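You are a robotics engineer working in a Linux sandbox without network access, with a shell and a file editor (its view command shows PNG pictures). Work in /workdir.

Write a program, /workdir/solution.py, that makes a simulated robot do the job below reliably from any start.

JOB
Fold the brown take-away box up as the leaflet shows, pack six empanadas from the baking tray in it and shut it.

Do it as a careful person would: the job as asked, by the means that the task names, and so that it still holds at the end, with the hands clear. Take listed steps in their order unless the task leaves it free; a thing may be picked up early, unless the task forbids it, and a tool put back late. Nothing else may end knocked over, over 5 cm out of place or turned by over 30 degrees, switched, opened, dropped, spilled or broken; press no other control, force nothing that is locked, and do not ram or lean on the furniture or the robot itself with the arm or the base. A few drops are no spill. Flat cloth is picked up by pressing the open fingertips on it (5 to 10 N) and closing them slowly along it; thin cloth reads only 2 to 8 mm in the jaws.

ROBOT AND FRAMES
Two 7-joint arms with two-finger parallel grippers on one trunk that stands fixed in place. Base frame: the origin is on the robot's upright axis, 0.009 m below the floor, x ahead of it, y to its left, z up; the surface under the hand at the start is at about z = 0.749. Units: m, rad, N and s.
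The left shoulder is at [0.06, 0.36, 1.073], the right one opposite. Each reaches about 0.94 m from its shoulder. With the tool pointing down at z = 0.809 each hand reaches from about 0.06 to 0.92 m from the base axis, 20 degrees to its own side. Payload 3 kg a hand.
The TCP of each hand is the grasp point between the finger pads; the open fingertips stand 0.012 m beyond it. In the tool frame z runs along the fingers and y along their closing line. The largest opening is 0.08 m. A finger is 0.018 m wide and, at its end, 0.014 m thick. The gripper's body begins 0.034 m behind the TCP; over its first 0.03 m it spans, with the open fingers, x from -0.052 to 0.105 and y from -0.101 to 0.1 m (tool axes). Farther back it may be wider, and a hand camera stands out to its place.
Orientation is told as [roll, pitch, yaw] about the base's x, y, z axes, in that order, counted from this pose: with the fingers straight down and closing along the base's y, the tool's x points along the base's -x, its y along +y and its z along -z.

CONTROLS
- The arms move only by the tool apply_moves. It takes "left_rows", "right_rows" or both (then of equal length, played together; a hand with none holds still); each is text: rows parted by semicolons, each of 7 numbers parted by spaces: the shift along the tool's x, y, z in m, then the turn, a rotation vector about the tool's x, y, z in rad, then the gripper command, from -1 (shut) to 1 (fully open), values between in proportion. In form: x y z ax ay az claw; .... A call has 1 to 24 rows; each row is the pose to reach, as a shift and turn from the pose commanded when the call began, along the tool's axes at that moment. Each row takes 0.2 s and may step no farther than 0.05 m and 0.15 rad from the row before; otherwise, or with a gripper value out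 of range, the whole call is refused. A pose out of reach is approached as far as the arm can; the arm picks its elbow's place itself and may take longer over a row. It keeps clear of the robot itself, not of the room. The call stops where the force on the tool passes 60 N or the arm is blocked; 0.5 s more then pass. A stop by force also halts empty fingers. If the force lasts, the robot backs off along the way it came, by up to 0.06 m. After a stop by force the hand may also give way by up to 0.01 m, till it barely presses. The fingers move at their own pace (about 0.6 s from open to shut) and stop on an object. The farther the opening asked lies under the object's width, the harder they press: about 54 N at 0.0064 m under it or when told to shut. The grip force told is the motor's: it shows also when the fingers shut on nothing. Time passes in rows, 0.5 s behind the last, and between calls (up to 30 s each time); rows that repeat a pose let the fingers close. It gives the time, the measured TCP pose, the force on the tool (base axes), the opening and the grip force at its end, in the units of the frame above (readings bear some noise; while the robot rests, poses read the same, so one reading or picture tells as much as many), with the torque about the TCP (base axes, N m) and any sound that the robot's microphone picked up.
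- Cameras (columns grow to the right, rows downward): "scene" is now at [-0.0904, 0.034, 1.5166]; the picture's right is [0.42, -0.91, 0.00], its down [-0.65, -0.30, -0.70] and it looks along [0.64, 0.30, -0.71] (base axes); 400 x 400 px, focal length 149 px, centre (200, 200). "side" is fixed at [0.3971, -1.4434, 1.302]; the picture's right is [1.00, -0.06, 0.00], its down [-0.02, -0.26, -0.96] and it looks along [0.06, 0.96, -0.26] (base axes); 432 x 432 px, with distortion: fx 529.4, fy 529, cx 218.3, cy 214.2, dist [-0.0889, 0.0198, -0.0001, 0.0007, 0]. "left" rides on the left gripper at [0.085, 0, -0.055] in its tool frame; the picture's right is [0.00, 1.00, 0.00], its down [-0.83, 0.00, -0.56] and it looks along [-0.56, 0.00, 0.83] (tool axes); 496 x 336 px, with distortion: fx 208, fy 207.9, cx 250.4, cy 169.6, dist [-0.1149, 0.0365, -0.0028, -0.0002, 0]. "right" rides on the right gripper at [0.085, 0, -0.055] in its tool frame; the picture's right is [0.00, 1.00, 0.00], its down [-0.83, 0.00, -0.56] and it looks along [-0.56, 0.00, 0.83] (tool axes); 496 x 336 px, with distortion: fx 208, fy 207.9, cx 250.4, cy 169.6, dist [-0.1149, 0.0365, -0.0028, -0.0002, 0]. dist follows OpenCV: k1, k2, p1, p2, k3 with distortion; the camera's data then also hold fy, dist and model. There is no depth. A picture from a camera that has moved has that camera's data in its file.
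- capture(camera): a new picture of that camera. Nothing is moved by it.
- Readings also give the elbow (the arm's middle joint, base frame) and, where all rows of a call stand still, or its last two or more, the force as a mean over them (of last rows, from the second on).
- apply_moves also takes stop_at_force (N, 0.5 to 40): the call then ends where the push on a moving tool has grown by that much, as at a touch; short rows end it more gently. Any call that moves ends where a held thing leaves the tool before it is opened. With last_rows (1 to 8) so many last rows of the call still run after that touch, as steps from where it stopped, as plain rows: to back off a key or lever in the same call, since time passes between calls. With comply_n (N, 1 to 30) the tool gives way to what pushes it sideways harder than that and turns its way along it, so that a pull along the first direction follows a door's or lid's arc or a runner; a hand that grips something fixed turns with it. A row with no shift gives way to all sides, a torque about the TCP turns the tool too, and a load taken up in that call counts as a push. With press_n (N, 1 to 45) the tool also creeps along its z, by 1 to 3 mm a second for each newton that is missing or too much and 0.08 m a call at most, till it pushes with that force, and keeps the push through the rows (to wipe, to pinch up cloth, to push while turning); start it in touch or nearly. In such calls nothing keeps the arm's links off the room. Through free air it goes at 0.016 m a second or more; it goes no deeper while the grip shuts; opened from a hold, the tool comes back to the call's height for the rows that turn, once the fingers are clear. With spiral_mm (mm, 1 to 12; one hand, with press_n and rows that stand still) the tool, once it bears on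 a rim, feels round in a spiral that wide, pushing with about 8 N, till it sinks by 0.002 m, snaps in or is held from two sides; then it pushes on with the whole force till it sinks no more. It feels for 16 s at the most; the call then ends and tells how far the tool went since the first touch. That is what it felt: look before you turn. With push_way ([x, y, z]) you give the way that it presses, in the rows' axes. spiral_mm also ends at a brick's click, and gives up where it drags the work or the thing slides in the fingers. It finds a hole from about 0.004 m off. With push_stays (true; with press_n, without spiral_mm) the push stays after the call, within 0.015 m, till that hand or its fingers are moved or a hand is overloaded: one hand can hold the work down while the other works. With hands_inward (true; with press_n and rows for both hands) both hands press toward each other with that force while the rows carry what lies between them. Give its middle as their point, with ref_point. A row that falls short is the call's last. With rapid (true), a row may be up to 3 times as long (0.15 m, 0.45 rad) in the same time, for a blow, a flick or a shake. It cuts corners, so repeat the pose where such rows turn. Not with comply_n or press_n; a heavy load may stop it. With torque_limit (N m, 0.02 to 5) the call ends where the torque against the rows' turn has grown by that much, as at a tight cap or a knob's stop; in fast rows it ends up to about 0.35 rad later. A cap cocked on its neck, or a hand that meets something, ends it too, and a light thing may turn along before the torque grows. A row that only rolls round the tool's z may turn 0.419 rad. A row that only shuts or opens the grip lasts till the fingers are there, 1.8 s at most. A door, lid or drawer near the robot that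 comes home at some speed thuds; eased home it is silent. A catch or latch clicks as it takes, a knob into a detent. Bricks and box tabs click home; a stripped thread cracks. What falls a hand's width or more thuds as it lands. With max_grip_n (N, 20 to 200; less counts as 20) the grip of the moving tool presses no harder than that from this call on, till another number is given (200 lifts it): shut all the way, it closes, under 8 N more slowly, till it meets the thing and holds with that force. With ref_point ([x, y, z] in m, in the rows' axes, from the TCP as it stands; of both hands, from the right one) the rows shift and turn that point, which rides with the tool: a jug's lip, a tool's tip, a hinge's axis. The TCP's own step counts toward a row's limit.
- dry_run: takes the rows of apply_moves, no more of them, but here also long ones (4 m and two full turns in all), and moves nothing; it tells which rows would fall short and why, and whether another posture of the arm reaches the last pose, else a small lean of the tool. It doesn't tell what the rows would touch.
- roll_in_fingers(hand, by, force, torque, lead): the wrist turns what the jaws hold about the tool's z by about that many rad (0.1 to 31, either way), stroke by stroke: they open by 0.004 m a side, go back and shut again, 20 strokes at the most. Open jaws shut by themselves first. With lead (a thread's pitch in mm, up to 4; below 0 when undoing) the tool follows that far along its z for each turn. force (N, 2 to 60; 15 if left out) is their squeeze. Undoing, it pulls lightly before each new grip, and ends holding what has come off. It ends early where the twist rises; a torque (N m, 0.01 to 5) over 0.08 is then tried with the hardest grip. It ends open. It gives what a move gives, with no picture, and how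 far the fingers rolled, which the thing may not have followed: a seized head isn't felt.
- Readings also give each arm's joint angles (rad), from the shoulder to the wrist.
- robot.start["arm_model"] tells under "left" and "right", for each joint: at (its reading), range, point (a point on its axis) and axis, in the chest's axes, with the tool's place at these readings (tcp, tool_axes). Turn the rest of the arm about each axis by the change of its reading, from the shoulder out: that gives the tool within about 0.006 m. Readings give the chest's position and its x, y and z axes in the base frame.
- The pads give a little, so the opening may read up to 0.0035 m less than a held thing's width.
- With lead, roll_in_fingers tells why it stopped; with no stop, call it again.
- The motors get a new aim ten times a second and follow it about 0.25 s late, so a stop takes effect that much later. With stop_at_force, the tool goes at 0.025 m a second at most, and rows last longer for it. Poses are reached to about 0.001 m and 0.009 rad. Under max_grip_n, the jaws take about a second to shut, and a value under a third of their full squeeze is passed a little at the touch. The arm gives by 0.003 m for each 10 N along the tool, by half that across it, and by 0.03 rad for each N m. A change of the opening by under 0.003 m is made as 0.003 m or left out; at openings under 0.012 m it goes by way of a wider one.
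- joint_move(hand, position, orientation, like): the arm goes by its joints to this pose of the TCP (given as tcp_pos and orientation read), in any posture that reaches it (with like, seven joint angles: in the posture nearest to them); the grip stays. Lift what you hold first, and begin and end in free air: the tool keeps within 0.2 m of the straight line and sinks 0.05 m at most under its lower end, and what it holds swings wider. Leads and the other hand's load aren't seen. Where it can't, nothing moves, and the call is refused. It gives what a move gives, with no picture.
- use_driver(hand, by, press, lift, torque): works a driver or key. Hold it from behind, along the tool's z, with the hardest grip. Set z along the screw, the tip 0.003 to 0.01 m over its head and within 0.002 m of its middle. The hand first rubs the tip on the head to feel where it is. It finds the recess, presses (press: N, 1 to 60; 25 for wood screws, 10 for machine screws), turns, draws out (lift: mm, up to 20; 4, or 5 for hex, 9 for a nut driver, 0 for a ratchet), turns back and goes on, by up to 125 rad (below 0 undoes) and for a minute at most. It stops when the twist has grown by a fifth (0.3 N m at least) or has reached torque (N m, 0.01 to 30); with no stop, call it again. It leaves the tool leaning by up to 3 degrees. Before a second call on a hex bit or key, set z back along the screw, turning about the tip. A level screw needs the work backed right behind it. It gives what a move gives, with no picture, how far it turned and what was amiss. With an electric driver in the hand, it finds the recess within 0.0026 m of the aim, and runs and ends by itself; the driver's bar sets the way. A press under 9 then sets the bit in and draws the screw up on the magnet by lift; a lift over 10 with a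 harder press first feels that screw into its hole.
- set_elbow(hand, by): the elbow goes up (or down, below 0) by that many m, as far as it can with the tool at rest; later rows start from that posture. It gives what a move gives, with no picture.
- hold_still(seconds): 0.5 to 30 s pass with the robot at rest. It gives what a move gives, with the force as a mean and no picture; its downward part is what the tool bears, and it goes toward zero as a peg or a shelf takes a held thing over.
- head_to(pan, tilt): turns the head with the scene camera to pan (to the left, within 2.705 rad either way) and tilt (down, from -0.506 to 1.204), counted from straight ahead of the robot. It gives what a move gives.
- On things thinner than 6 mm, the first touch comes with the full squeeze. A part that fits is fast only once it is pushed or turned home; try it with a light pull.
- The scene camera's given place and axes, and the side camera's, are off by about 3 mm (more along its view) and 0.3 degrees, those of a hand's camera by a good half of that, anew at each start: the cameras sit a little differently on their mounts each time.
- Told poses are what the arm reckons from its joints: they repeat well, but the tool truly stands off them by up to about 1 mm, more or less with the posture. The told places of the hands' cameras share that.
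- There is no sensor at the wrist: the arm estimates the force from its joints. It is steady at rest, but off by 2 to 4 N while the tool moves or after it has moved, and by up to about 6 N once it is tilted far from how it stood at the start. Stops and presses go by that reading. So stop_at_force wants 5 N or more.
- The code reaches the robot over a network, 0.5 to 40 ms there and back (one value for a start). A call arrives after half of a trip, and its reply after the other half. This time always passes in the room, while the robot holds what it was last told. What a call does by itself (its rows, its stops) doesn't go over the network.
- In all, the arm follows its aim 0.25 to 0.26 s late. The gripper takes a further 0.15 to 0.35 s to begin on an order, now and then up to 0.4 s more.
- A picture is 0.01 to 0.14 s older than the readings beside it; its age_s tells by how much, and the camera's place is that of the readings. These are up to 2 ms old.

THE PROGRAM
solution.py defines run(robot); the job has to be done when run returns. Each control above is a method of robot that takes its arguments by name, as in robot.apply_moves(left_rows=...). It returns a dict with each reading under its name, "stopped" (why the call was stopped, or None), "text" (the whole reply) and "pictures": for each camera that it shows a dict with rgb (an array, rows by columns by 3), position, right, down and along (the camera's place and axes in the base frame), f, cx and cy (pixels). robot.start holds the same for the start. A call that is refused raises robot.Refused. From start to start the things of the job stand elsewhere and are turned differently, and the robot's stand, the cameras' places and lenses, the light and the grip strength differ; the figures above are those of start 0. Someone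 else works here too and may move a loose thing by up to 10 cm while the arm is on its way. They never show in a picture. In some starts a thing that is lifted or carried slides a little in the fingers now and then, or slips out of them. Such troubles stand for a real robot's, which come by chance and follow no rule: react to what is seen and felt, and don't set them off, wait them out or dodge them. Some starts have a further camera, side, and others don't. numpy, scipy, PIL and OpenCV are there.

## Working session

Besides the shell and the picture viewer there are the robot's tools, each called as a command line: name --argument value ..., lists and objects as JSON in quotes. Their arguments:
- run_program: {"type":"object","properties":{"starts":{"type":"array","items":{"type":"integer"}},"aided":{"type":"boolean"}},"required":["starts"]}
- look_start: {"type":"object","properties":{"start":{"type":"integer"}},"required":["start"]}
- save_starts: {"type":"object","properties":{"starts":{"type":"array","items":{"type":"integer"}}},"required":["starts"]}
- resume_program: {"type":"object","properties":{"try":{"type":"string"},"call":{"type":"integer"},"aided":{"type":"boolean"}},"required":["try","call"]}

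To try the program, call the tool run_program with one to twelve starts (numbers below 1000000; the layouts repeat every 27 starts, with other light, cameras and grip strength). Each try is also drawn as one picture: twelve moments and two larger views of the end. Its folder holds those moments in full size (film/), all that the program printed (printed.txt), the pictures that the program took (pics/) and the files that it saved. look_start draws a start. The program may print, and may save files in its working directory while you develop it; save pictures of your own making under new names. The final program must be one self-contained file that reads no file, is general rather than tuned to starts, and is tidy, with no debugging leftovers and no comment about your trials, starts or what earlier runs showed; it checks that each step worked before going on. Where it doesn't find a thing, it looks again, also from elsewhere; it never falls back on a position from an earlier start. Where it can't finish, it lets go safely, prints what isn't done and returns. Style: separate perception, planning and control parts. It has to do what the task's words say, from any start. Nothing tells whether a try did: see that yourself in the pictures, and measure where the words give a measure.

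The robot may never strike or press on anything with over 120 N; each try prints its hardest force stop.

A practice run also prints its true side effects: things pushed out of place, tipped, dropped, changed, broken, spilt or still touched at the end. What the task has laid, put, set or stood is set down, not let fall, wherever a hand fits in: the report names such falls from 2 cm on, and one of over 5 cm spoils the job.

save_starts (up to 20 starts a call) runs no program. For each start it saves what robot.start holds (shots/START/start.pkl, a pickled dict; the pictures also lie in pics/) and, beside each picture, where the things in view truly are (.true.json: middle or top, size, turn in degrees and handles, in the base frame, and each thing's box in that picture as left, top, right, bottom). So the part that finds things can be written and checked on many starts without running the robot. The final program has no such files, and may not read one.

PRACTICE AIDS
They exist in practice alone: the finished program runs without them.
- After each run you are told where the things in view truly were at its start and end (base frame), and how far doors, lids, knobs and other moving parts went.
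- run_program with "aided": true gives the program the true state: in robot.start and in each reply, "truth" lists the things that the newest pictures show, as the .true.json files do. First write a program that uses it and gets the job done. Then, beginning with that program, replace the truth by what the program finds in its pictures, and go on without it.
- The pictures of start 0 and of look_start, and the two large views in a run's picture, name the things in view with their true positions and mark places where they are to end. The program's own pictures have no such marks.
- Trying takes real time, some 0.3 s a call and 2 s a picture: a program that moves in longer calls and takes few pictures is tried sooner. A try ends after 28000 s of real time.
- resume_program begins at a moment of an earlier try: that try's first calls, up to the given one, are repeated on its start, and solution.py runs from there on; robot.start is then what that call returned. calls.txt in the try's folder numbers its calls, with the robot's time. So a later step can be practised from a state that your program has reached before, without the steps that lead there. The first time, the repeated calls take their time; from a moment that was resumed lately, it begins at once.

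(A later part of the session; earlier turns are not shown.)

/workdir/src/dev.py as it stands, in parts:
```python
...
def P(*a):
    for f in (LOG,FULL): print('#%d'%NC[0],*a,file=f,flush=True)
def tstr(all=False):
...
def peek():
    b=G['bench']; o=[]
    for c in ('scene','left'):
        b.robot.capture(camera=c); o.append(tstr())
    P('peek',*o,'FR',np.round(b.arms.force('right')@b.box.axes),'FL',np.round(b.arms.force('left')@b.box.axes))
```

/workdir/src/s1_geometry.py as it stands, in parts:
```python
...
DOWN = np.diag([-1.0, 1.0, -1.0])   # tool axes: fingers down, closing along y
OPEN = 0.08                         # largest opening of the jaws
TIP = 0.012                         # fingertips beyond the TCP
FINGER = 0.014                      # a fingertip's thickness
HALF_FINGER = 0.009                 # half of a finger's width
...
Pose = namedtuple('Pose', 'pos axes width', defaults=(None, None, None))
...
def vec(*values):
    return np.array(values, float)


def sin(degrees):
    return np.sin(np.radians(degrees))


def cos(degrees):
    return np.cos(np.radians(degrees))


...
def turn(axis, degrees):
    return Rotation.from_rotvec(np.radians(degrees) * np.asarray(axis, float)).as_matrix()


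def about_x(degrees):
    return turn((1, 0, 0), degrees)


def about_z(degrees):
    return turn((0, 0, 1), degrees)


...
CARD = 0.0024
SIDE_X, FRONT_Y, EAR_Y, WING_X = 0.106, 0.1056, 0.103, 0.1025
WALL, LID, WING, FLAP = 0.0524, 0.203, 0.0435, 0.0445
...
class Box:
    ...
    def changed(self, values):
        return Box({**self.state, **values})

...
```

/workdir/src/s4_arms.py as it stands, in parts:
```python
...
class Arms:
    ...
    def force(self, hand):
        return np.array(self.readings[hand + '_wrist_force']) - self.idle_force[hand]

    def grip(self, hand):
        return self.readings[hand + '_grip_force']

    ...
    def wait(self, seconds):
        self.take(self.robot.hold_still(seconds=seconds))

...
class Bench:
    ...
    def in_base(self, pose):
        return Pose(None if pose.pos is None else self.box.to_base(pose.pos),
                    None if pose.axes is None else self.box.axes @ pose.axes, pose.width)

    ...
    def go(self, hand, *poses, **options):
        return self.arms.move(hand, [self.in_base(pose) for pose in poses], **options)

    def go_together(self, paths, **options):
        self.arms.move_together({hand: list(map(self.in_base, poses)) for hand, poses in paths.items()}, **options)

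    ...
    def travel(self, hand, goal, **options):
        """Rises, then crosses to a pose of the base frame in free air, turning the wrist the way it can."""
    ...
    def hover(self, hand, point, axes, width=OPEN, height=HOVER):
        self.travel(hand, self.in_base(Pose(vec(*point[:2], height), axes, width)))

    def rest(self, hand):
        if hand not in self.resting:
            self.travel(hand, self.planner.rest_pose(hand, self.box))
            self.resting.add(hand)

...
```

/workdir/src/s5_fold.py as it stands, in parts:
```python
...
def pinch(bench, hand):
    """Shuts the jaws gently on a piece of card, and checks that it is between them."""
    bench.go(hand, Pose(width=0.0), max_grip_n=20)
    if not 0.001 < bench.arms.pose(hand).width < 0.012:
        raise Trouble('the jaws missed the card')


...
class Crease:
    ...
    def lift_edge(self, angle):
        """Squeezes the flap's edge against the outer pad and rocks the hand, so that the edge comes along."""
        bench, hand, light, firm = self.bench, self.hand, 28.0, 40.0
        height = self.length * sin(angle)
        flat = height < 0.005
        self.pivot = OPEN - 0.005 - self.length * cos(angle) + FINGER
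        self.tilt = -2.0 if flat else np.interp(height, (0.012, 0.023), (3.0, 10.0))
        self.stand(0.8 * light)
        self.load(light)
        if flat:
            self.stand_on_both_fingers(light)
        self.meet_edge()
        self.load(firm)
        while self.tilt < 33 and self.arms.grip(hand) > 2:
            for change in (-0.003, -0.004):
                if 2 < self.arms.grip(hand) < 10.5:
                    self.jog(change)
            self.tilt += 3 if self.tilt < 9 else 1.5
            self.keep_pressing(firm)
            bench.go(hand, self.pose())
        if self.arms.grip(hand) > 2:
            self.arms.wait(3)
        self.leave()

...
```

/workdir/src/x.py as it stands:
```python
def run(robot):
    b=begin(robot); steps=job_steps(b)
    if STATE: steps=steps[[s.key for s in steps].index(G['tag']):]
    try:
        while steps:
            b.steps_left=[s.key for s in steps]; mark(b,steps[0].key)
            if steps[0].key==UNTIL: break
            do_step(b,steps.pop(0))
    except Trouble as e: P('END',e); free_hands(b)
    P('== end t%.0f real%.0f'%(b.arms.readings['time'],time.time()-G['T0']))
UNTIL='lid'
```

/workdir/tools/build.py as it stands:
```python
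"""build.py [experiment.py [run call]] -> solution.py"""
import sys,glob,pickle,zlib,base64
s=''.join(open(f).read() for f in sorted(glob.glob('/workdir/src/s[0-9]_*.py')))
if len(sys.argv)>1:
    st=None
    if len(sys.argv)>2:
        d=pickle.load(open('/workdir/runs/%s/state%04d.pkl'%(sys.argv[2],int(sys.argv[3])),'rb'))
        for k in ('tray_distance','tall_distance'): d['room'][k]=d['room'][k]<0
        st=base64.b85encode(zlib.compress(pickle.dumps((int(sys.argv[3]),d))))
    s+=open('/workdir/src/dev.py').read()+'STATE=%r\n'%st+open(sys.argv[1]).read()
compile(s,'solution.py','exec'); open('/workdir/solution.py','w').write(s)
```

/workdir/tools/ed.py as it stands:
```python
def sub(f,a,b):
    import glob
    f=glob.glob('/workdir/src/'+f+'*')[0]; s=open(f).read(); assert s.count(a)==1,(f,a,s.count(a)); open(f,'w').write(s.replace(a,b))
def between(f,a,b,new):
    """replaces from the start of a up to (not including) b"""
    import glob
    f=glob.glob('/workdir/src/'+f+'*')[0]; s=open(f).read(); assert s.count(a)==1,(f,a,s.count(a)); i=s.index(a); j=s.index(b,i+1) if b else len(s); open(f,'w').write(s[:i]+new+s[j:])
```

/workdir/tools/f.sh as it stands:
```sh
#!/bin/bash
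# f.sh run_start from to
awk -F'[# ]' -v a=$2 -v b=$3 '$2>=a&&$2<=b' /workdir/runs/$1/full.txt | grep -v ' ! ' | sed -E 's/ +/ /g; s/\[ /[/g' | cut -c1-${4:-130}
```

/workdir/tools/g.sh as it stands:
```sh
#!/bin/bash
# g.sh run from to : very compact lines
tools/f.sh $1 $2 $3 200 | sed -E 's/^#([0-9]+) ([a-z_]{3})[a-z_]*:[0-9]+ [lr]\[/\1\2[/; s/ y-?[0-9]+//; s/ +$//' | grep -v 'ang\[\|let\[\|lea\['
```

run_program --starts '[13,10]' --aided true

```text
start 13: the program ran to its end; ended at 349 s after 363 calls; force stops 0; side effects: none; picture: runs/071_start13/film.png
truly, at the start (base frame, m): brown take-away box middle [0.554, -0.045, 0.75], turned -169.0 degrees; empanada middle [0.682, 0.27, 0.764], turned 123.0 degrees; brown take-away box inside top [0.554, -0.047, 0.751], turned -169.0 degrees; empanada middle [0.628, 0.495, 0.764], turned 129.0 degrees; empanada middle [0.558, 0.446, 0.764], turned 122.0 degrees; empanada middle [0.752, 0.319, 0.764], turned 128.0 degrees; empanada middle [0.62, 0.358, 0.764], turned 127.0 degrees; empanada middle [0.69, 0.407, 0.764], turned 120.0 degrees; brown take-away box front wall middle [0.529, 0.084, 0.75], turned to -0.0 degrees (shut 90.0, open 0.0); brown take-away box right side middle [0.424, -0.07, 0.75], turned to 0.0 degrees (shut 90.0, open 0.0); brown take-away box right front ear middle [0.399, 0.06, 0.75], turned to -0.0 degrees (shut 90.0, open 0.0); brown take-away box wall top middle [0.524, 0.113, 0.75], turned to -0.0 degrees (shut 90.0, open 0.0); brown take-away box inner wall middle [0.518, 0.141, 0.75], turned to -0.0 degrees (shut 90.0, open 0.0); brown take-away box left side middle [0.684, -0.021, 0.75], turned to 0.0 degrees (shut 90.0, open 0.0); brown take-away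 box back wall middle [0.578, -0.175, 0.75], turned to -0.0 degrees (shut 90.0, open 0.0); brown take-away box left front ear middle [0.659, 0.109, 0.75], turned to -0.0 degrees (shut 90.0, open 0.0)
truly, at the end (base frame, m): brown take-away box middle [0.581, -0.055, 0.75], turned -169.0 degrees; empanada middle [0.682, 0.27, 0.764], turned 123.0 degrees; brown take-away box inside top [0.581, -0.056, 0.751], turned -169.0 degrees; empanada middle [0.628, 0.495, 0.764], turned 129.0 degrees; empanada middle [0.558, 0.446, 0.764], turned 122.0 degrees; empanada middle [0.752, 0.319, 0.764], turned 128.0 degrees; empanada middle [0.62, 0.358, 0.764], turned 127.0 degrees; empanada middle [0.69, 0.407, 0.764], turned 120.0 degrees; brown take-away box lid flap middle [0.655, -0.427, 0.762], turned to 34.4 degrees (shut 90.0, open 0.0); brown take-away box lid middle [0.631, -0.309, 0.75], turned to 0.0 degrees (shut 90.0, open 0.0); brown take-away box right lid wing middle [0.517, -0.336, 0.764], turned to 42.7 degrees (shut 90.0, open 0.0); brown take-away box left lid wing middle [0.753, -0.289, 0.75], turned to 0.1 degrees (shut 90.0, open 0.0); brown take-away box back wall middle [0.607, -0.184, 0.75], turned to 0.0 degrees (shut 90.0, open 0.0); brown take-away box right back ear middle [0.482, -0.208, 0.766], turned to 0.0 degrees (shut 90.0, open 0.0); baking tray middle [0.654, 0.382, 0.753], turned -145.0 degrees; brown take-away box left back ear middle [0.737, -0.158, 0.75], turned to 0.0 degrees (shut 90.0, open 0.0)
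truly, parts that move: brown take-away box front wall turns from 90 (shut) to 0 (open) degrees: -0 at the start, -0.1 to -0 on the way, -0 at the end; brown take-away box right side turns from 90 (shut) to 0 (open) degrees: 0 at the start, 0 to 70.5 on the way, 38.8 at the end; brown take-away box right front ear turns from 90 (shut) to 0 (open) degrees: -0 at the start, -0 to -0 on the way, 0 at the end; brown take-away box wall top turns from 90 (shut) to 0 (open) degrees: -0 at the start, -0 to 13.8 on the way, 1 at the end; brown take-away box inner wall turns from 90 (shut) to 0 (open) degrees: -0 at the start, -0.2 to 74.1 on the way, 41.1 at the end; brown take-away box left side turns from 90 (shut) to 0 (open) degrees: 0 at the start, 0 to 0 on the way, 0 at the end; brown take-away box back wall turns from 90 (shut) to 0 (open) degrees: -0 at the start, -0.1 to -0 on the way, 0 at the end; brown take-away box left front ear turns from 90 (shut) to 0 (open) degrees: -0 at the start, -0 to 0.1 on the way, 0.1 at the end

start 10: the program ran to its end; ended at 461 s after 485 calls; force stops 0; side effects: none; picture: runs/071_start10/film.png
truly, at the start (base frame, m): brown take-away box middle [0.511, 0.181, 0.734], turned 175.0 degrees; empanada middle [0.326, 0.559, 0.749], turned -168.0 degrees; brown take-away box inside top [0.511, 0.18, 0.736], turned 175.0 degrees; empanada middle [0.338, 0.48, 0.749], turned -175.0 degrees; empanada middle [0.551, 0.592, 0.749], turned -169.0 degrees; empanada middle [0.563, 0.513, 0.749], turned -174.0 degrees; empanada middle [0.45, 0.496, 0.749], turned -170.0 degrees; empanada middle [0.439, 0.575, 0.749], turned -177.0 degrees; brown take-away box back wall middle [0.499, 0.05, 0.734], turned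 to -0.0 degrees (shut 90.0, open 0.0); brown take-away box lid middle [0.487, -0.077, 0.734], turned to 0.0 degrees (shut 90.0, open 0.0); brown take-away box right back ear middle [0.367, 0.062, 0.734], turned to 0.0 degrees (shut 90.0, open 0.0); baking tray middle [0.445, 0.535, 0.738], turned -82.0 degrees; brown take-away box left back ear middle [0.63, 0.038, 0.734], turned to 0.0 degrees (shut 90.0, open 0.0); brown take-away box right lid wing middle [0.364, -0.07, 0.734], turned to 0.0 degrees (shut 90.0, open 0.0); brown take-away box left lid wing middle [0.609, -0.092, 0.734], turned to 0.0 degrees (shut 90.0, open 0.0); brown take-away box right side middle [0.379, 0.193, 0.734], turned to 0.0 degrees (shut 90.0, open 0.0)
truly, at the end (base frame, m): brown take-away box middle [0.491, 0.178, 0.734], turned 173.0 degrees; empanada middle [0.326, 0.559, 0.749], turned -168.0 degrees; brown take-away box inside top [0.491, 0.177, 0.736], turned 173.0 degrees; empanada middle [0.338, 0.48, 0.749], turned -175.0 degrees; empanada middle [0.551, 0.592, 0.749], turned -169.0 degrees; empanada middle [0.563, 0.513, 0.749], turned -174.0 degrees; empanada middle [0.45, 0.496, 0.749], turned -170.0 degrees; empanada middle [0.439, 0.575, 0.749], turned -177.0 degrees; brown take-away box lid flap middle [0.447, -0.197, 0.749], turned to 41.0 degrees (shut 90.0, open 0.0); brown take-away box lid middle [0.461, -0.08, 0.734], turned to 0.0 degrees (shut 90.0, open 0.0); brown take-away box left lid wing middle [0.577, -0.097, 0.749], turned to 45.2 degrees (shut 90.0, open 0.0); brown take-away box right lid wing middle [0.338, -0.069, 0.735], turned to 0.4 degrees (shut 90.0, open 0.0); baking tray middle [0.445, 0.535, 0.738], turned -82.0 degrees; brown take-away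 box back wall middle [0.476, 0.047, 0.734], turned to -0.0 degrees (shut 90.0, open 0.0); brown take-away box left back ear middle [0.601, 0.033, 0.752], turned to 0.0 degrees (shut 90.0, open 0.0); brown take-away box right back ear middle [0.349, 0.063, 0.75], turned to 0.0 degrees (shut 90.0, open 0.0)
truly, parts that move: brown take-away box back wall turns from 90 (shut) to 0 (open) degrees: -0 at the start, -0.1 to -0 on the way, -0 at the end; brown take-away box lid turns from 90 (shut) to 0 (open) degrees: 0 at the start, 0 to 0.1 on the way, 0 at the end; brown take-away box right back ear turns from 90 (shut) to 0 (open) degrees: 0 at the start, 0 to 0 on the way, 0 at the end; brown take-away box left back ear turns from 90 (shut) to 0 (open) degrees: 0 at the start, 0 to 0 on the way, 0 at the end; brown take-away box right lid wing turns from 90 (shut) to 0 (open) degrees: 0 at the start, 0 to 0.4 on the way, 0.4 at the end; brown take-away box left lid wing turns from 90 (shut) to 0 (open) degrees: 0 at the start, 0 to 86.9 on the way, 45.2 at the end; brown take-away box right side turns from 90 (shut) to 0 (open) degrees: 0 at the start, 0 to 66.4 on the way, 36 at the end; brown take-away box inner wall turns from 90 (shut) to 0 (open) degrees: -0 at the start, -0.1 to 69.4 on the way, 38 at the end
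```

```bash
cd /workdir && tools/l.sh 2
```

```text
--- 071_start10
#8 survey [0.511 0.1826 0.7326] yaw-5 scale 1.0000 d[ 0 -2 0] y0  S- -0(0); S- 17(18); S- 37(36); S+ -1(0); S+ 15(21); S+ 43(42); top 0(0); top 21(0) inn 0(24); top 37(2) inn 0(38);
#301 skip ('wing', -1) W+ 1(0); W+ 18(18); W+ 45(45); fla -2(0); fla 9(10); fla 40(41); |#485 end t461 real435
--- 071_start13
#9 survey [ 0.5548 -0.0451 0.749 ] yaw11 scale 1.0000 d[-1 0 0] y0  S- -1(0); S- 23(24); S- 38(39);
#105 skip ('side', 1) top 0(0); top 22(0) inn 0(25); top 38(0) inn 0(41); W- -0(0); W- 14(15); W- 42(43);
#303 skip ('wing', 1) fla -1(0); fla 34(34); |#363 end t349 real336
```

```bash
cd /workdir && for r in 071_start10 071_start13; do grep -B4 ' leave:' runs/$r/full.txt | grep -v ' ! ' | sed -E 's/^#([0-9]+) (.)[a-z_]*:[0-9]+ [lr]\[[^]]*\] t-?([0-9.]+) F\[[^]]*\] w([0-9.]+)\/[0-9.]+ (g[0-9]+)/\2\3 \4\5/; s/ d\[[^]]*\] y-?[0-9]+//; s/ +$//' | awk '/^--/{print s; s=""; next}{s=s" |"$0}END{print s}' | sed -E 's/\|[^|]*$//' ; done; a=$(grep -m1 'fla ' runs/071_start10/log.txt | tr -d '#' | cut -d' ' -f1); tools/g.sh 071_start10 $((a+9)) $((a+32))
```

```text
 |l25.6 68.4g13 S-=42 |l27.0 67.9g8 S-=44 |j26.7 64.0g0 S-=18 |l28.3 63.7g0 
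 |l29.6 63.3g8 S-=63 |j29.8 62.7g16 S-=64 |l31.4 61.7g9 S-=66 |l31.4 61.7g9 
 |l26.4 68.3g9 S+=44 |j26.8 67.9g18 S+=44 |l28.0 67.3g14 S+=46 |l29.2 63.8g0 S+=21 
 |l33.0 56.8g8 S+=73 |j33.6 55.6g13 S+=74 |l34.8 55.0g9 S+=76 |l34.8 54.9g7 
 |l29.1 66.6g10 inn=43 |j29.7 66.0g16 inn=46 top=4 |l31.0 65.4g12 inn=49 |l31.0 65.3g12 
 |j30.0 60.7g14 inn=66 |l31.3 60.1g10 inn=68 |l32.7 59.2g4 inn=69 top=2 |l32.7 59.2g4 
 |l20.2 70.9g8 W+=40 |j20.5 70.5g18 W+=40 |l21.9 69.6g13 W+=43 |l23.3 66.6g0 W+=18 
 |l30.0 56.7g6 W+=75 |j30.5 55.3g10 W+=77 |j29.3 50.8g0 W+=85 |l30.3 49.9g0 W+=87 
 |j13.7 73.1g19 fla=27 |l15.2 72.5g15 fla=30 |l16.6 72.0g12 fla=32 |l18.1 69.6g0 fla=10 
 |l30.1 59.2g8 fla=70 |j30.6 58.0g12 fla=72 |l32.0 57.3g8 fla=74 |l32.0 57.3g7 
 |l28.2 67.7g11 S-=47 |l29.7 67.0g7 S-=49 |j30.1 66.7g15 S-=50 |l31.4 62.4g0 S-=24 
 |l30.4 63.7g9 S-=68 |j30.5 63.0g13 |l32.0 62.1g9 S-=70 |l31.8 62.1g9 
 |l29.9 67.4g8 inn=44 |j30.4 66.7g14 inn=48 top=5 |l31.9 65.9g9 inn=50 |l31.8 65.9g8 
 |l30.4 61.6g8 inn=70 |j30.9 60.6g11 inn=72 |l32.2 59.8g7 inn=74 |l32.3 59.8g7 
 |l17.1 72.3g13 W-=34 |l18.9 71.5g8 W-=37 |j19.1 71.2g15 |l20.3 67.2g0 W-=15 
 |l29.6 58.9g8 W-=72 |j30.0 57.9g12 W-=74 |l31.2 57.3g8 W-=76 |l31.2 57.3g7 
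 |l30.7 62.6g9 fla=60 |j31.0 62.1g14 fla=61 |l32.5 61.0g8 fla=63 |l32.4 61.0g8 
411loa[1 -369 14] t1.3 F[-4 -6 30] w75.9/73.4 g15
412loa[1 -369 14] t1.3 F[-4 -3 35] w75.9/73.4 g16
413loa[1 -369 14] t1.3 F[-5 -4 38] w75.8/73.4 g15
414lif[1 -368 15] t0.2 F[-4 -9 31] w75.8/73.4 g15 fla=2
415lif[1 -368 17] t-2.5 F[-2 -5 30] w75.7/73.4 g14 fla=7
416lif[1 -367 18] t-5.1 F[-6 -7 37] w75.3/73.4 g12 d[-3 -1 0] fla=11
417lif[1 -366 21] t-8.1 F[-2 -6 35] w74.9/73.4 g9 fla=16
418jog[1 -366 21] t-8.1 F[-2 -6 37] w74.7/71.9 g19
419lif[1 -365 22] t-9.2 F[-2 -7 37] w74.5/71.9 g18 fla=18
420lif[1 -364 23] t-10.9 F[-4 -6 40] w74.1/71.9 g15 fla=21
421lif[1 -364 23] t-12.0 F[-1 -5 39] w73.8/71.9 g13 fla=24
422lif[1 -363 25] t-13.5 F[-1 -6 41] w73.3/71.9 g10 fla=26
423jog[1 -363 25] t-13.7 F[-1 -6 42] w73.1/70.3 g19 fla=27
424lif[1 -362 26] t-15.2 F[-2 -4 42] w72.5/70.3 g15 fla=30
425lif[1 -361 27] t-16.6 F[0 -3 40] w72.0/70.3 g12 fla=32
426lif[1 -359 28] t-18.1 F[0 -1 38] w69.6/70.3 g0 fla=10
```

```bash
cd /workdir && cat > /tmp/e.py <<'E'
exec(open('/workdir/tools/ed.py').read())
sub('s5','''        while self.tilt < 33 and self.arms.grip(hand) > 2:
''','''        last_tilt = 370 * self.length if flat else 32   # a flat edge is on the pad's very end and soon creeps off
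        while self.tilt < last_tilt and self.arms.grip(hand) > 2:
''')
E
python /tmp/e.py; tail -3 runs/068_start6/log.txt | cut -c1-400; grep -E 'peek|look' runs/064_start6/log.txt | cut -c1-150
```

```text
#657 in (46,-71 y0) (47,-3 y-1) (-47,-3 y0) (-46,61 y1) (46,59 y-3) (-49,-71 y-1) T: (53,-71,14 y-175) (51,61,14 y178) (51,-3,14 y-179) (-47,-72,14 y-179) (-44,60,14 y-176) (-46,-4,14 y-179)
#657 == lid t986 real1009
#657 == end t986 real1009
#773 look 1.00 d[ 1 -2 -1] y-0 inn 92(0) bac -1(0) lid 1(0) S+ 91(0) E++ 86(0)
#784 peek   FR [1. 1. 0.] FL [ 0.  1. -0.]
#789 look 1.00 d[ 1 -2 -1] y0 bac 13(15) lid 1(-2)
#799 peek   FR [-1. -3.  1.] FL [-1.  1.  1.]
#803 peek   FR [-0. -2. -1.] FL [ 1. -0.  1.]
#806 peek   FR [-1. -2.  0.] FL [ 1. -0.  2.]
#809 peek   FR [-1. -1.  0.] FL [-1. -1.  1.]
#813 peek   FR [-0. -1.  0.] FL [1. 0. 0.]
#817 peek   FR [-0. -2.  1.] FL [1. 0. 0.]
#820 peek   FR [ 0. -3.  0.] FL [1. 1. 0.]
#823 peek   FR [-0. -0. -0.] FL [0. 0. 1.]
#827 peek   FR [-0. -1.  1.] FL [-1. -2.  0.]
#830 peek   FR [ 0. -2.  0.] FL [-1. -2.  0.]
#833 peek   FR [-0. -2.  2.] FL [-1. -2.  0.]
#837 peek   FR [ 1. -1. -0.] FL [-1. -1. -2.]
#840 peek   FR [ 1. -1.  0.] FL [-0. -1. -2.]
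```

```bash
cd /workdir && cat > src/s7_lid.py <<'E'


# ======================================================================
# Control: the lid
# ======================================================================

LOOSE_LID = {'back': (0, 92), 'lid': (0, 96)}
# How far the lid has swung from lying open (0) to shut (180) when ...
WINGS_ABOVE, WINGS_IN = 123, 148    # its wings are still above the sides, and well between them
FLAP_ABOVE, FLAP_IN = 163, 170      # its flap is still above the front wall, and well behind it
WING_FREE, WING_PUSHED = 0.143, 0.1     # x of a fingertip beside a wing, and pushing it in
WING_SPOT = 0.15                        # where the wings are pushed, from the lid's crease


def on_lid(swung, x, along, inward):
    """A point so far along the lid from its crease and so far off its inner face."""
    back = min(swung, 90)
    crease = vec(x, -FRONT_Y - WALL * cos(back), CARD / 2 + WALL * sin(back))
    return crease + about_x(-swung) @ vec(0, -along, inward)


def behind_lid(swung, gap=0.0, far_tip=OPEN / 2, roll=0.0):
    """The pose with the fingers first under the lid's end, then on its outside; rolled, the far one is at a wing."""
    depth = np.interp(swung, (10, 40, 90, 110, WINGS_IN, FLAP_ABOVE), (0.014, 0.022, 0.03, LID - WING_SPOT, LID - WING_SPOT, 0.04))
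    pitch = np.interp(swung, (8, 22, 70, 135, 180), (33, 50, 45, 45, 3))
    axes = about_x(pitch) @ turn((0, 1, 0), roll) @ about_z(90) @ DOWN
    if pitch + swung < 90:
        return Pose(on_lid(swung, 0, LID + CARD / 2 + gap, -CARD / 2) - axes @ vec(-HALF_FINGER, 0, TIP - depth), axes, OPEN)
    corner = vec(HALF_FINGER * np.clip((pitch + swung - 180) / 5, -1, 1), OPEN / 2, TIP)
    return Pose(on_lid(swung, far_tip - OPEN * cos(roll), LID - depth, -CARD / 2 - gap) - axes @ corner, axes, OPEN)


def beside_wing(swung, x):
    """The pose with a fingertip at the near wing, x from the box's middle, and the hand leaning away from it."""
    axes = turn((0, 1, 0), -40) @ DOWN
    return Pose(on_lid(swung, -x, WING_SPOT, 0.03) - axes @ vec(-HALF_FINGER, (OPEN + FINGER) / 2, TIP), axes, OPEN)


def before_box(y, z, lean):
    """The pose with the edge of the fingertips at y, z and the hand leaning away from the front wall."""
    axes = about_x(-lean) @ about_z(-90) @ DOWN
    return Pose(vec(0, y, z) - axes @ vec(-HALF_FINGER, 0, TIP), axes, OPEN)


class Lid:
    """One hand swings the lid over; the other steadies the box and helps to tuck the wings and the flap in."""

    def __init__(self, bench):
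        self.bench, self.arms = bench, bench.arms
        self.hand, self.helper = bench.planner.hand_at[-1], bench.planner.hand_at[1]

    def look(self):
        self.bench.hover(self.hand, (-0.03, -0.27), DOWN, height=0.27)
        self.bench.look([self.hand], LOOSE_LID)

    def lift_by_flap(self):
        """Creases the back wall by swinging the lid up, so that its end stays off the table."""
        bench, hand = self.bench, self.hand

        def at(swung, width, inward=0.032):
            return Pose(on_lid(swung, 0, LID + 0.003, inward), about_x(6 - 0.9 * swung) @ DOWN, width)

        bench.travel(hand, bench.in_base(at(0, 0.05, 0.13)))
        bench.go(hand, at(0, 0.05), step=0.02)
        pinch(bench, hand)
        bench.go(hand, *[at(swung, 0) for swung in range(5, 66, 5)], step=0.01)
        self.arms.wait(6); peek()
        bench.go(hand, *[at(swung, 0) for swung in range(55, 14, -10)], step=0.015)
        bench.go(hand, at(15, 0.05))
        bench.go(hand, at(15, 0.05, 0.1), step=0.02)

    def swing_up(self):
        bench, hand, helper = self.bench, self.hand, self.helper
        bench.travel(helper, bench.in_base(before_box(FRONT_Y + 0.03, 0.12, 25)))
        bench.go(helper, before_box(FRONT_Y + 0.02, 0.04, 25), before_box(FRONT_Y + 0.002, 0.04, 25), step=0.015)
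        under = behind_lid(8, 0.015)
        bench.hover(hand, (0, -0.42), about_z(90) @ DOWN, height=0.2)
        bench.go(hand, under._replace(pos=under.pos + (0, -0.02, 0.06)), under, step=0.02)
        bench.go(hand, *[behind_lid(swung) for swung in (*range(10, WINGS_ABOVE, 5), WINGS_ABOVE + 4)], step=0.01)
        self.arms.wait(6); peek()

    def tuck_wings(self):
        bench, hand, helper = self.bench, self.hand, self.helper

        def both(swings, x):
            bench.go_together({hand: [behind_lid(swung, 0, x, 24) for swung in swings],
                               helper: [beside_wing(swung, x) for swung in swings]}, step=0.004)

        bench.go(hand, behind_lid(WINGS_ABOVE, 0, WING_FREE), *[behind_lid(WINGS_ABOVE, 0, WING_FREE, roll)
                                                                for roll in (8, 16, 24)], step=0.01); peek()
        bench.go(helper, before_box(FRONT_Y + 0.05, 0.06, 25), before_box(FRONT_Y + 0.07, 0.14, 25))
        bench.travel(helper, bench.in_base(beside_wing(WINGS_ABOVE, 0.16)._replace(pos=vec(-0.18, 0.15, 0.18))))
        bench.go(helper, beside_wing(WINGS_ABOVE, 0.16), beside_wing(WINGS_ABOVE, WING_FREE), step=0.02); peek()
        both([WINGS_ABOVE], WING_PUSHED); peek()
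        both(range(WINGS_ABOVE, WINGS_IN + 1), WING_PUSHED); peek()
        both([WINGS_IN], 0.115); peek()
        bench.go(helper, beside_wing(WINGS_IN, 0.16), Pose(vec(-0.18, 0.2, 0.18)))
        bench.go(hand, *[behind_lid(WINGS_IN + 2, 0, 0.115, roll) for roll in (16, 8, 0)],
                 behind_lid(WINGS_IN + 5), behind_lid(FLAP_ABOVE), step=0.006); peek()

    def tuck_flap(self):
        bench, hand, helper = self.bench, self.hand, self.helper
        bench.travel(helper, bench.in_base(before_box(0.19, 0.12, 45)))
        bench.go(helper, before_box(0.125, 0.083, 45))
        bench.go(helper, before_box(0.092, 0.083, 45), step=0.003); peek()
        bench.go_together({hand: [behind_lid(FLAP_IN)], helper: [before_box(0.093, 0.075, 45)]}, step=0.002); peek()
        bench.go(helper, before_box(0.12, 0.085, 45), before_box(0.19, 0.12, 45), step=0.02)
        bench.go(hand, behind_lid(181), step=0.002, stop_at_force=15); peek()
        self.arms.wait(8)
        bench.go(hand, behind_lid(181, 0.05), step=0.005); peek()
        self.arms.wait(20); peek()

    def shut(self):
        self.bench.rest(self.helper)
        self.look()
        self.lift_by_flap()
        self.bench.box = self.bench.box.changed({'back': 12.0})
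        self.look()
        self.swing_up()
        self.tuck_wings()
        self.tuck_flap()
E
python - <<'E'
exec(open('/workdir/tools/ed.py').read())
between('dev','def peek():',None,'''def peek():
    b=G['bench']; T={}
    for c in ('scene','left'):
        b.robot.capture(camera=c); T.update({t['name']:t for t in G['truth']})
    G['truth']=list(T.values())
    P('peek',traceback.extract_stack()[-2].name[:9],tstr(),'FR',np.round(b.arms.force('right')@b.box.axes).astype(int),'FL',np.round(b.arms.force('left')@b.box.axes).astype(int))
''')
E
sed -i "s/^UNTIL=.*/UNTIL=None/" src/x.py; python tools/build.py src/x.py 068_start6 657
```

```text
(no output)
```

resume_program --try "068_start6" --call 657 --aided true

```text
start 6: the program ran to its end; ended at 1140 s after 78 calls; force stops 0; side effects: none; picture: runs/072_start6/film.png
truly, at the start (base frame, m): brown take-away box middle [0.631, -0.024, 0.733], turned -178.0 degrees; empanada middle [0.632, 0.304, 0.747], turned 165.0 degrees; brown take-away box inside top [0.631, -0.026, 0.734], turned -178.0 degrees; empanada middle [0.649, 0.382, 0.747], turned 172.0 degrees; empanada middle [0.866, 0.335, 0.747], turned 171.0 degrees; empanada middle [0.758, 0.358, 0.747], turned 163.0 degrees; empanada middle [0.741, 0.281, 0.747], turned 170.0 degrees; empanada middle [0.85, 0.258, 0.747], turned 166.0 degrees; brown take-away box right side middle [0.498, -0.03, 0.733], turned to 0.0 degrees (shut 90.0, open 0.0); brown take-away box front wall middle [0.625, 0.108, 0.733], turned to -0.0 degrees (shut 90.0, open 0.0); brown take-away box right front ear middle [0.493, 0.102, 0.733], turned to -0.0 degrees (shut 90.0, open 0.0); brown take-away box wall top middle [0.624, 0.137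, 0.733], turned to -0.0 degrees (shut 90.0, open 0.0); brown take-away box inner wall middle [0.623, 0.165, 0.733], turned to -0.0 degrees (shut 90.0, open 0.0); brown take-away box back wall middle [0.636, -0.156, 0.733], turned to -0.0 degrees (shut 90.0, open 0.0); brown take-away box right back ear middle [0.504, -0.161, 0.733], turned to 0.0 degrees (shut 90.0, open 0.0); brown take-away box left side middle [0.763, -0.019, 0.733], turned to 0.0 degrees (shut 90.0, open 0.0)
truly, at the end (base frame, m): brown take-away box middle [0.609, 0.007, 0.733], turned -177.0 degrees; empanada middle [0.663, -0.066, 0.746], turned -175.0 degrees; brown take-away box inside top [0.609, 0.005, 0.734], turned -177.0 degrees; empanada middle [0.655, 0.068, 0.746], turned 180.0 degrees; empanada middle [0.658, 0.001, 0.746], turned -178.0 degrees; empanada middle [0.563, -0.07, 0.746], turned -177.0 degrees; empanada middle [0.559, 0.063, 0.746], turned -175.0 degrees; empanada middle [0.56, -0.004, 0.746], turned -177.0 degrees; brown take-away box lid middle [0.609, 0.003, 0.783], turned to 90.7 degrees (shut 90.0, open 0.0); brown take-away box wall top middle [0.604, 0.11, 0.786], turned to 81.6 degrees (shut 90.0, open 0.0); brown take-away box lid flap middle [0.604, 0.104, 0.759], turned to 89.7 degrees (shut 90.0, open 0.0); brown take-away box inner wall middle [0.604, 0.106, 0.76], turned to 97.6 degrees (shut 90.0, open 0.0); brown take-away box front wall middle [0.604, 0.113, 0.759], turned to 89.5 degrees (shut 90.0, open 0.0); brown take-away box left front ear middle [0.681, 0.113, 0.759], turned to 89.6 degrees (shut 90.0, open 0.0); brown take-away box left lid wing middle [0.712, 0.011, 0.762], turned to 88.0 degrees (shut 90.0, open 0.0); brown take-away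 box right front ear middle [0.527, 0.106, 0.759], turned to 89.6 degrees (shut 90.0, open 0.0)
truly, parts that move: brown take-away box right side turns from 90 (shut) to 0 (open) degrees: 0 at the start, 0 to 143.7 on the way, 88.8 at the end; brown take-away box front wall turns from 90 (shut) to 0 (open) degrees: -0 at the start, -0.1 to 91.9 on the way, 89.5 at the end; brown take-away box right front ear turns from 90 (shut) to 0 (open) degrees: -0 at the start, -17.2 to 152.2 on the way, 89.6 at the end; brown take-away box wall top turns from 90 (shut) to 0 (open) degrees: -0 at the start, -2.4 to 83.7 on the way, 81.6 at the end; brown take-away box inner wall turns from 90 (shut) to 0 (open) degrees: -0 at the start, -0 to 130.6 on the way, 97.6 at the end; brown take-away box back wall turns from 90 (shut) to 0 (open) degrees: -0 at the start, -1.4 to 90.5 on the way, 90.5 at the end; brown take-away box right back ear turns from 90 (shut) to 0 (open) degrees: 0 at the start, -17.1 to 154.1 on the way, 90 at the end; brown take-away box left side turns from 90 (shut) to 0 (open) degrees: 0 at the start, 0 to 135.8 on the way, 88.8 at the end
```

```bash
cd /workdir && tools/l.sh 1; tools/g.sh $(ls runs|tail -1) 658 800 | grep -E '=|d\[' | sed -E 's/ t-?[0-9.]+ / /; s/ w[0-9./]+ g[0-9]+//'
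```

```text
--- 072_start6
|#657lid inn 92(0) bac 0(0) lid -0(0) S+ 90(0) E++ 84(0);
#669 peek lift_by_f  FR [1 0 0] FL [ 1  1 -1] bac 17(17) lid -3(-2);
#690 peek swing_up  FR [-1 -2  0] FL [ 0  0 -1]
#693 peek tuck_wing  FR [-2 -1 -1] FL [-1  1  0]
#701 peek tuck_wing  FR [-2  0  1] FL [ 1  1 -1]
#704 peek tuck_wing  FR [ 3 -2  1] FL [-3  1  0]
#708 peek tuck_wing  FR [1 1 1] FL [-1  2  0]
#711 peek tuck_wing  FR [-2  0  0] FL [ 2  1 -1]
#715 peek tuck_wing  FR [-1 -1  0] FL [ 1  1 -1]
#721 peek tuck_flap  FR [ 0 -1  0] FL [-1  4 -1]
#724 peek tuck_flap  FR [-2 -4  7] FL [ 0  7 -5]
#728 peek tuck_flap  FR [-2  0  3] FL [-1  1  2]
#732 peek tuck_flap  FR [-2  0 -1] FL [-1  1  2]
#735 peek tuck_flap  FR [-2  0 -1] FL [-1  1  2] |#735 end t1140 real967
658res[-108 421 271] F[0 -1 0] d[1 -1 0] fla=84 W-=57 top=82 E-+=90 fro=90
660loo[-30 -269 270] F[0 -1 0] W+=59 E--=88 E+-=88 S-=89
#661 look 0.99 d[1 -1 0] inn 92(0) bac 0(0) lid -0(0) S+ 90(0) E++ 84(0)
664pin[0 -364 33] F[-1 0 -2] d[1 0 0]
665lif[0 -283 192] F[0 0 -2] d[1 1 0] fla=77 lid=14 bac=29
666lif[-1 -186 249] F[1 0 0] d[0 4 0] fla=76 bac=54
667lif[-1 -186 249] F[1 0 0] lid=12
670lif[0 -347 99] F[0 1 -1] d[1 0 0] fla=83 lid=-2 bac=17
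#677 look 0.98 d[0 -2 0] bac 17(17) lid -3(-2)
678swi[0 149 127] F[3 -1 -2] inn=98 E++=90 S+=89
685swi[0 -281 170] F[-2 -2 -2] d[1 1 0] lid=5
686swi[1 -101 218] F[-2 -2 0] lid=9
687swi[1 -31 175] F[-1 -2 0] lid=36
691tuc[113 -29 169] F[-2 -1 -1] d[2 1 0] lid=31
694tuc[0 189 147] F[-1 2 -1] E+-=90
695tuc[-180 150 180] F[-3 2 1] bac=90
699tuc[-159 -46 166] F[1 1 -1] E--=90
702bot[-117 -46 166] F[-3 1 0] d[-6 1 0] W-=103 W+=80
705bot[-116 -12 116] F[-2 1 -2] d[-2 17 0] W-=100 W+=87 lid=51
706bot[-116 -10 111] F[-1 2 0] lid=53
709bot[-131 -10 111] F[2 1 -1] d[2 18 0] W-=87
713tuc[1 49 114] F[-1 -1 0] d[-2 28 0] lid=69
718tuc[0 140 84] F[-2 3 0] fla=98
719tuc[-1 106 84] F[-1 4 -1] d[-2 26 0] fla=138
722tuc[0 109 75] F[0 7 -5] fla=146 lid=76 W+=88
725tuc[0 204 121] F[-1 1 1] lid=78 fla=96 W-=88
726tuc[1 63 64] F[-2 0 3] d[-1 27 0] lid=90 fla=90
#735 == end real967
```

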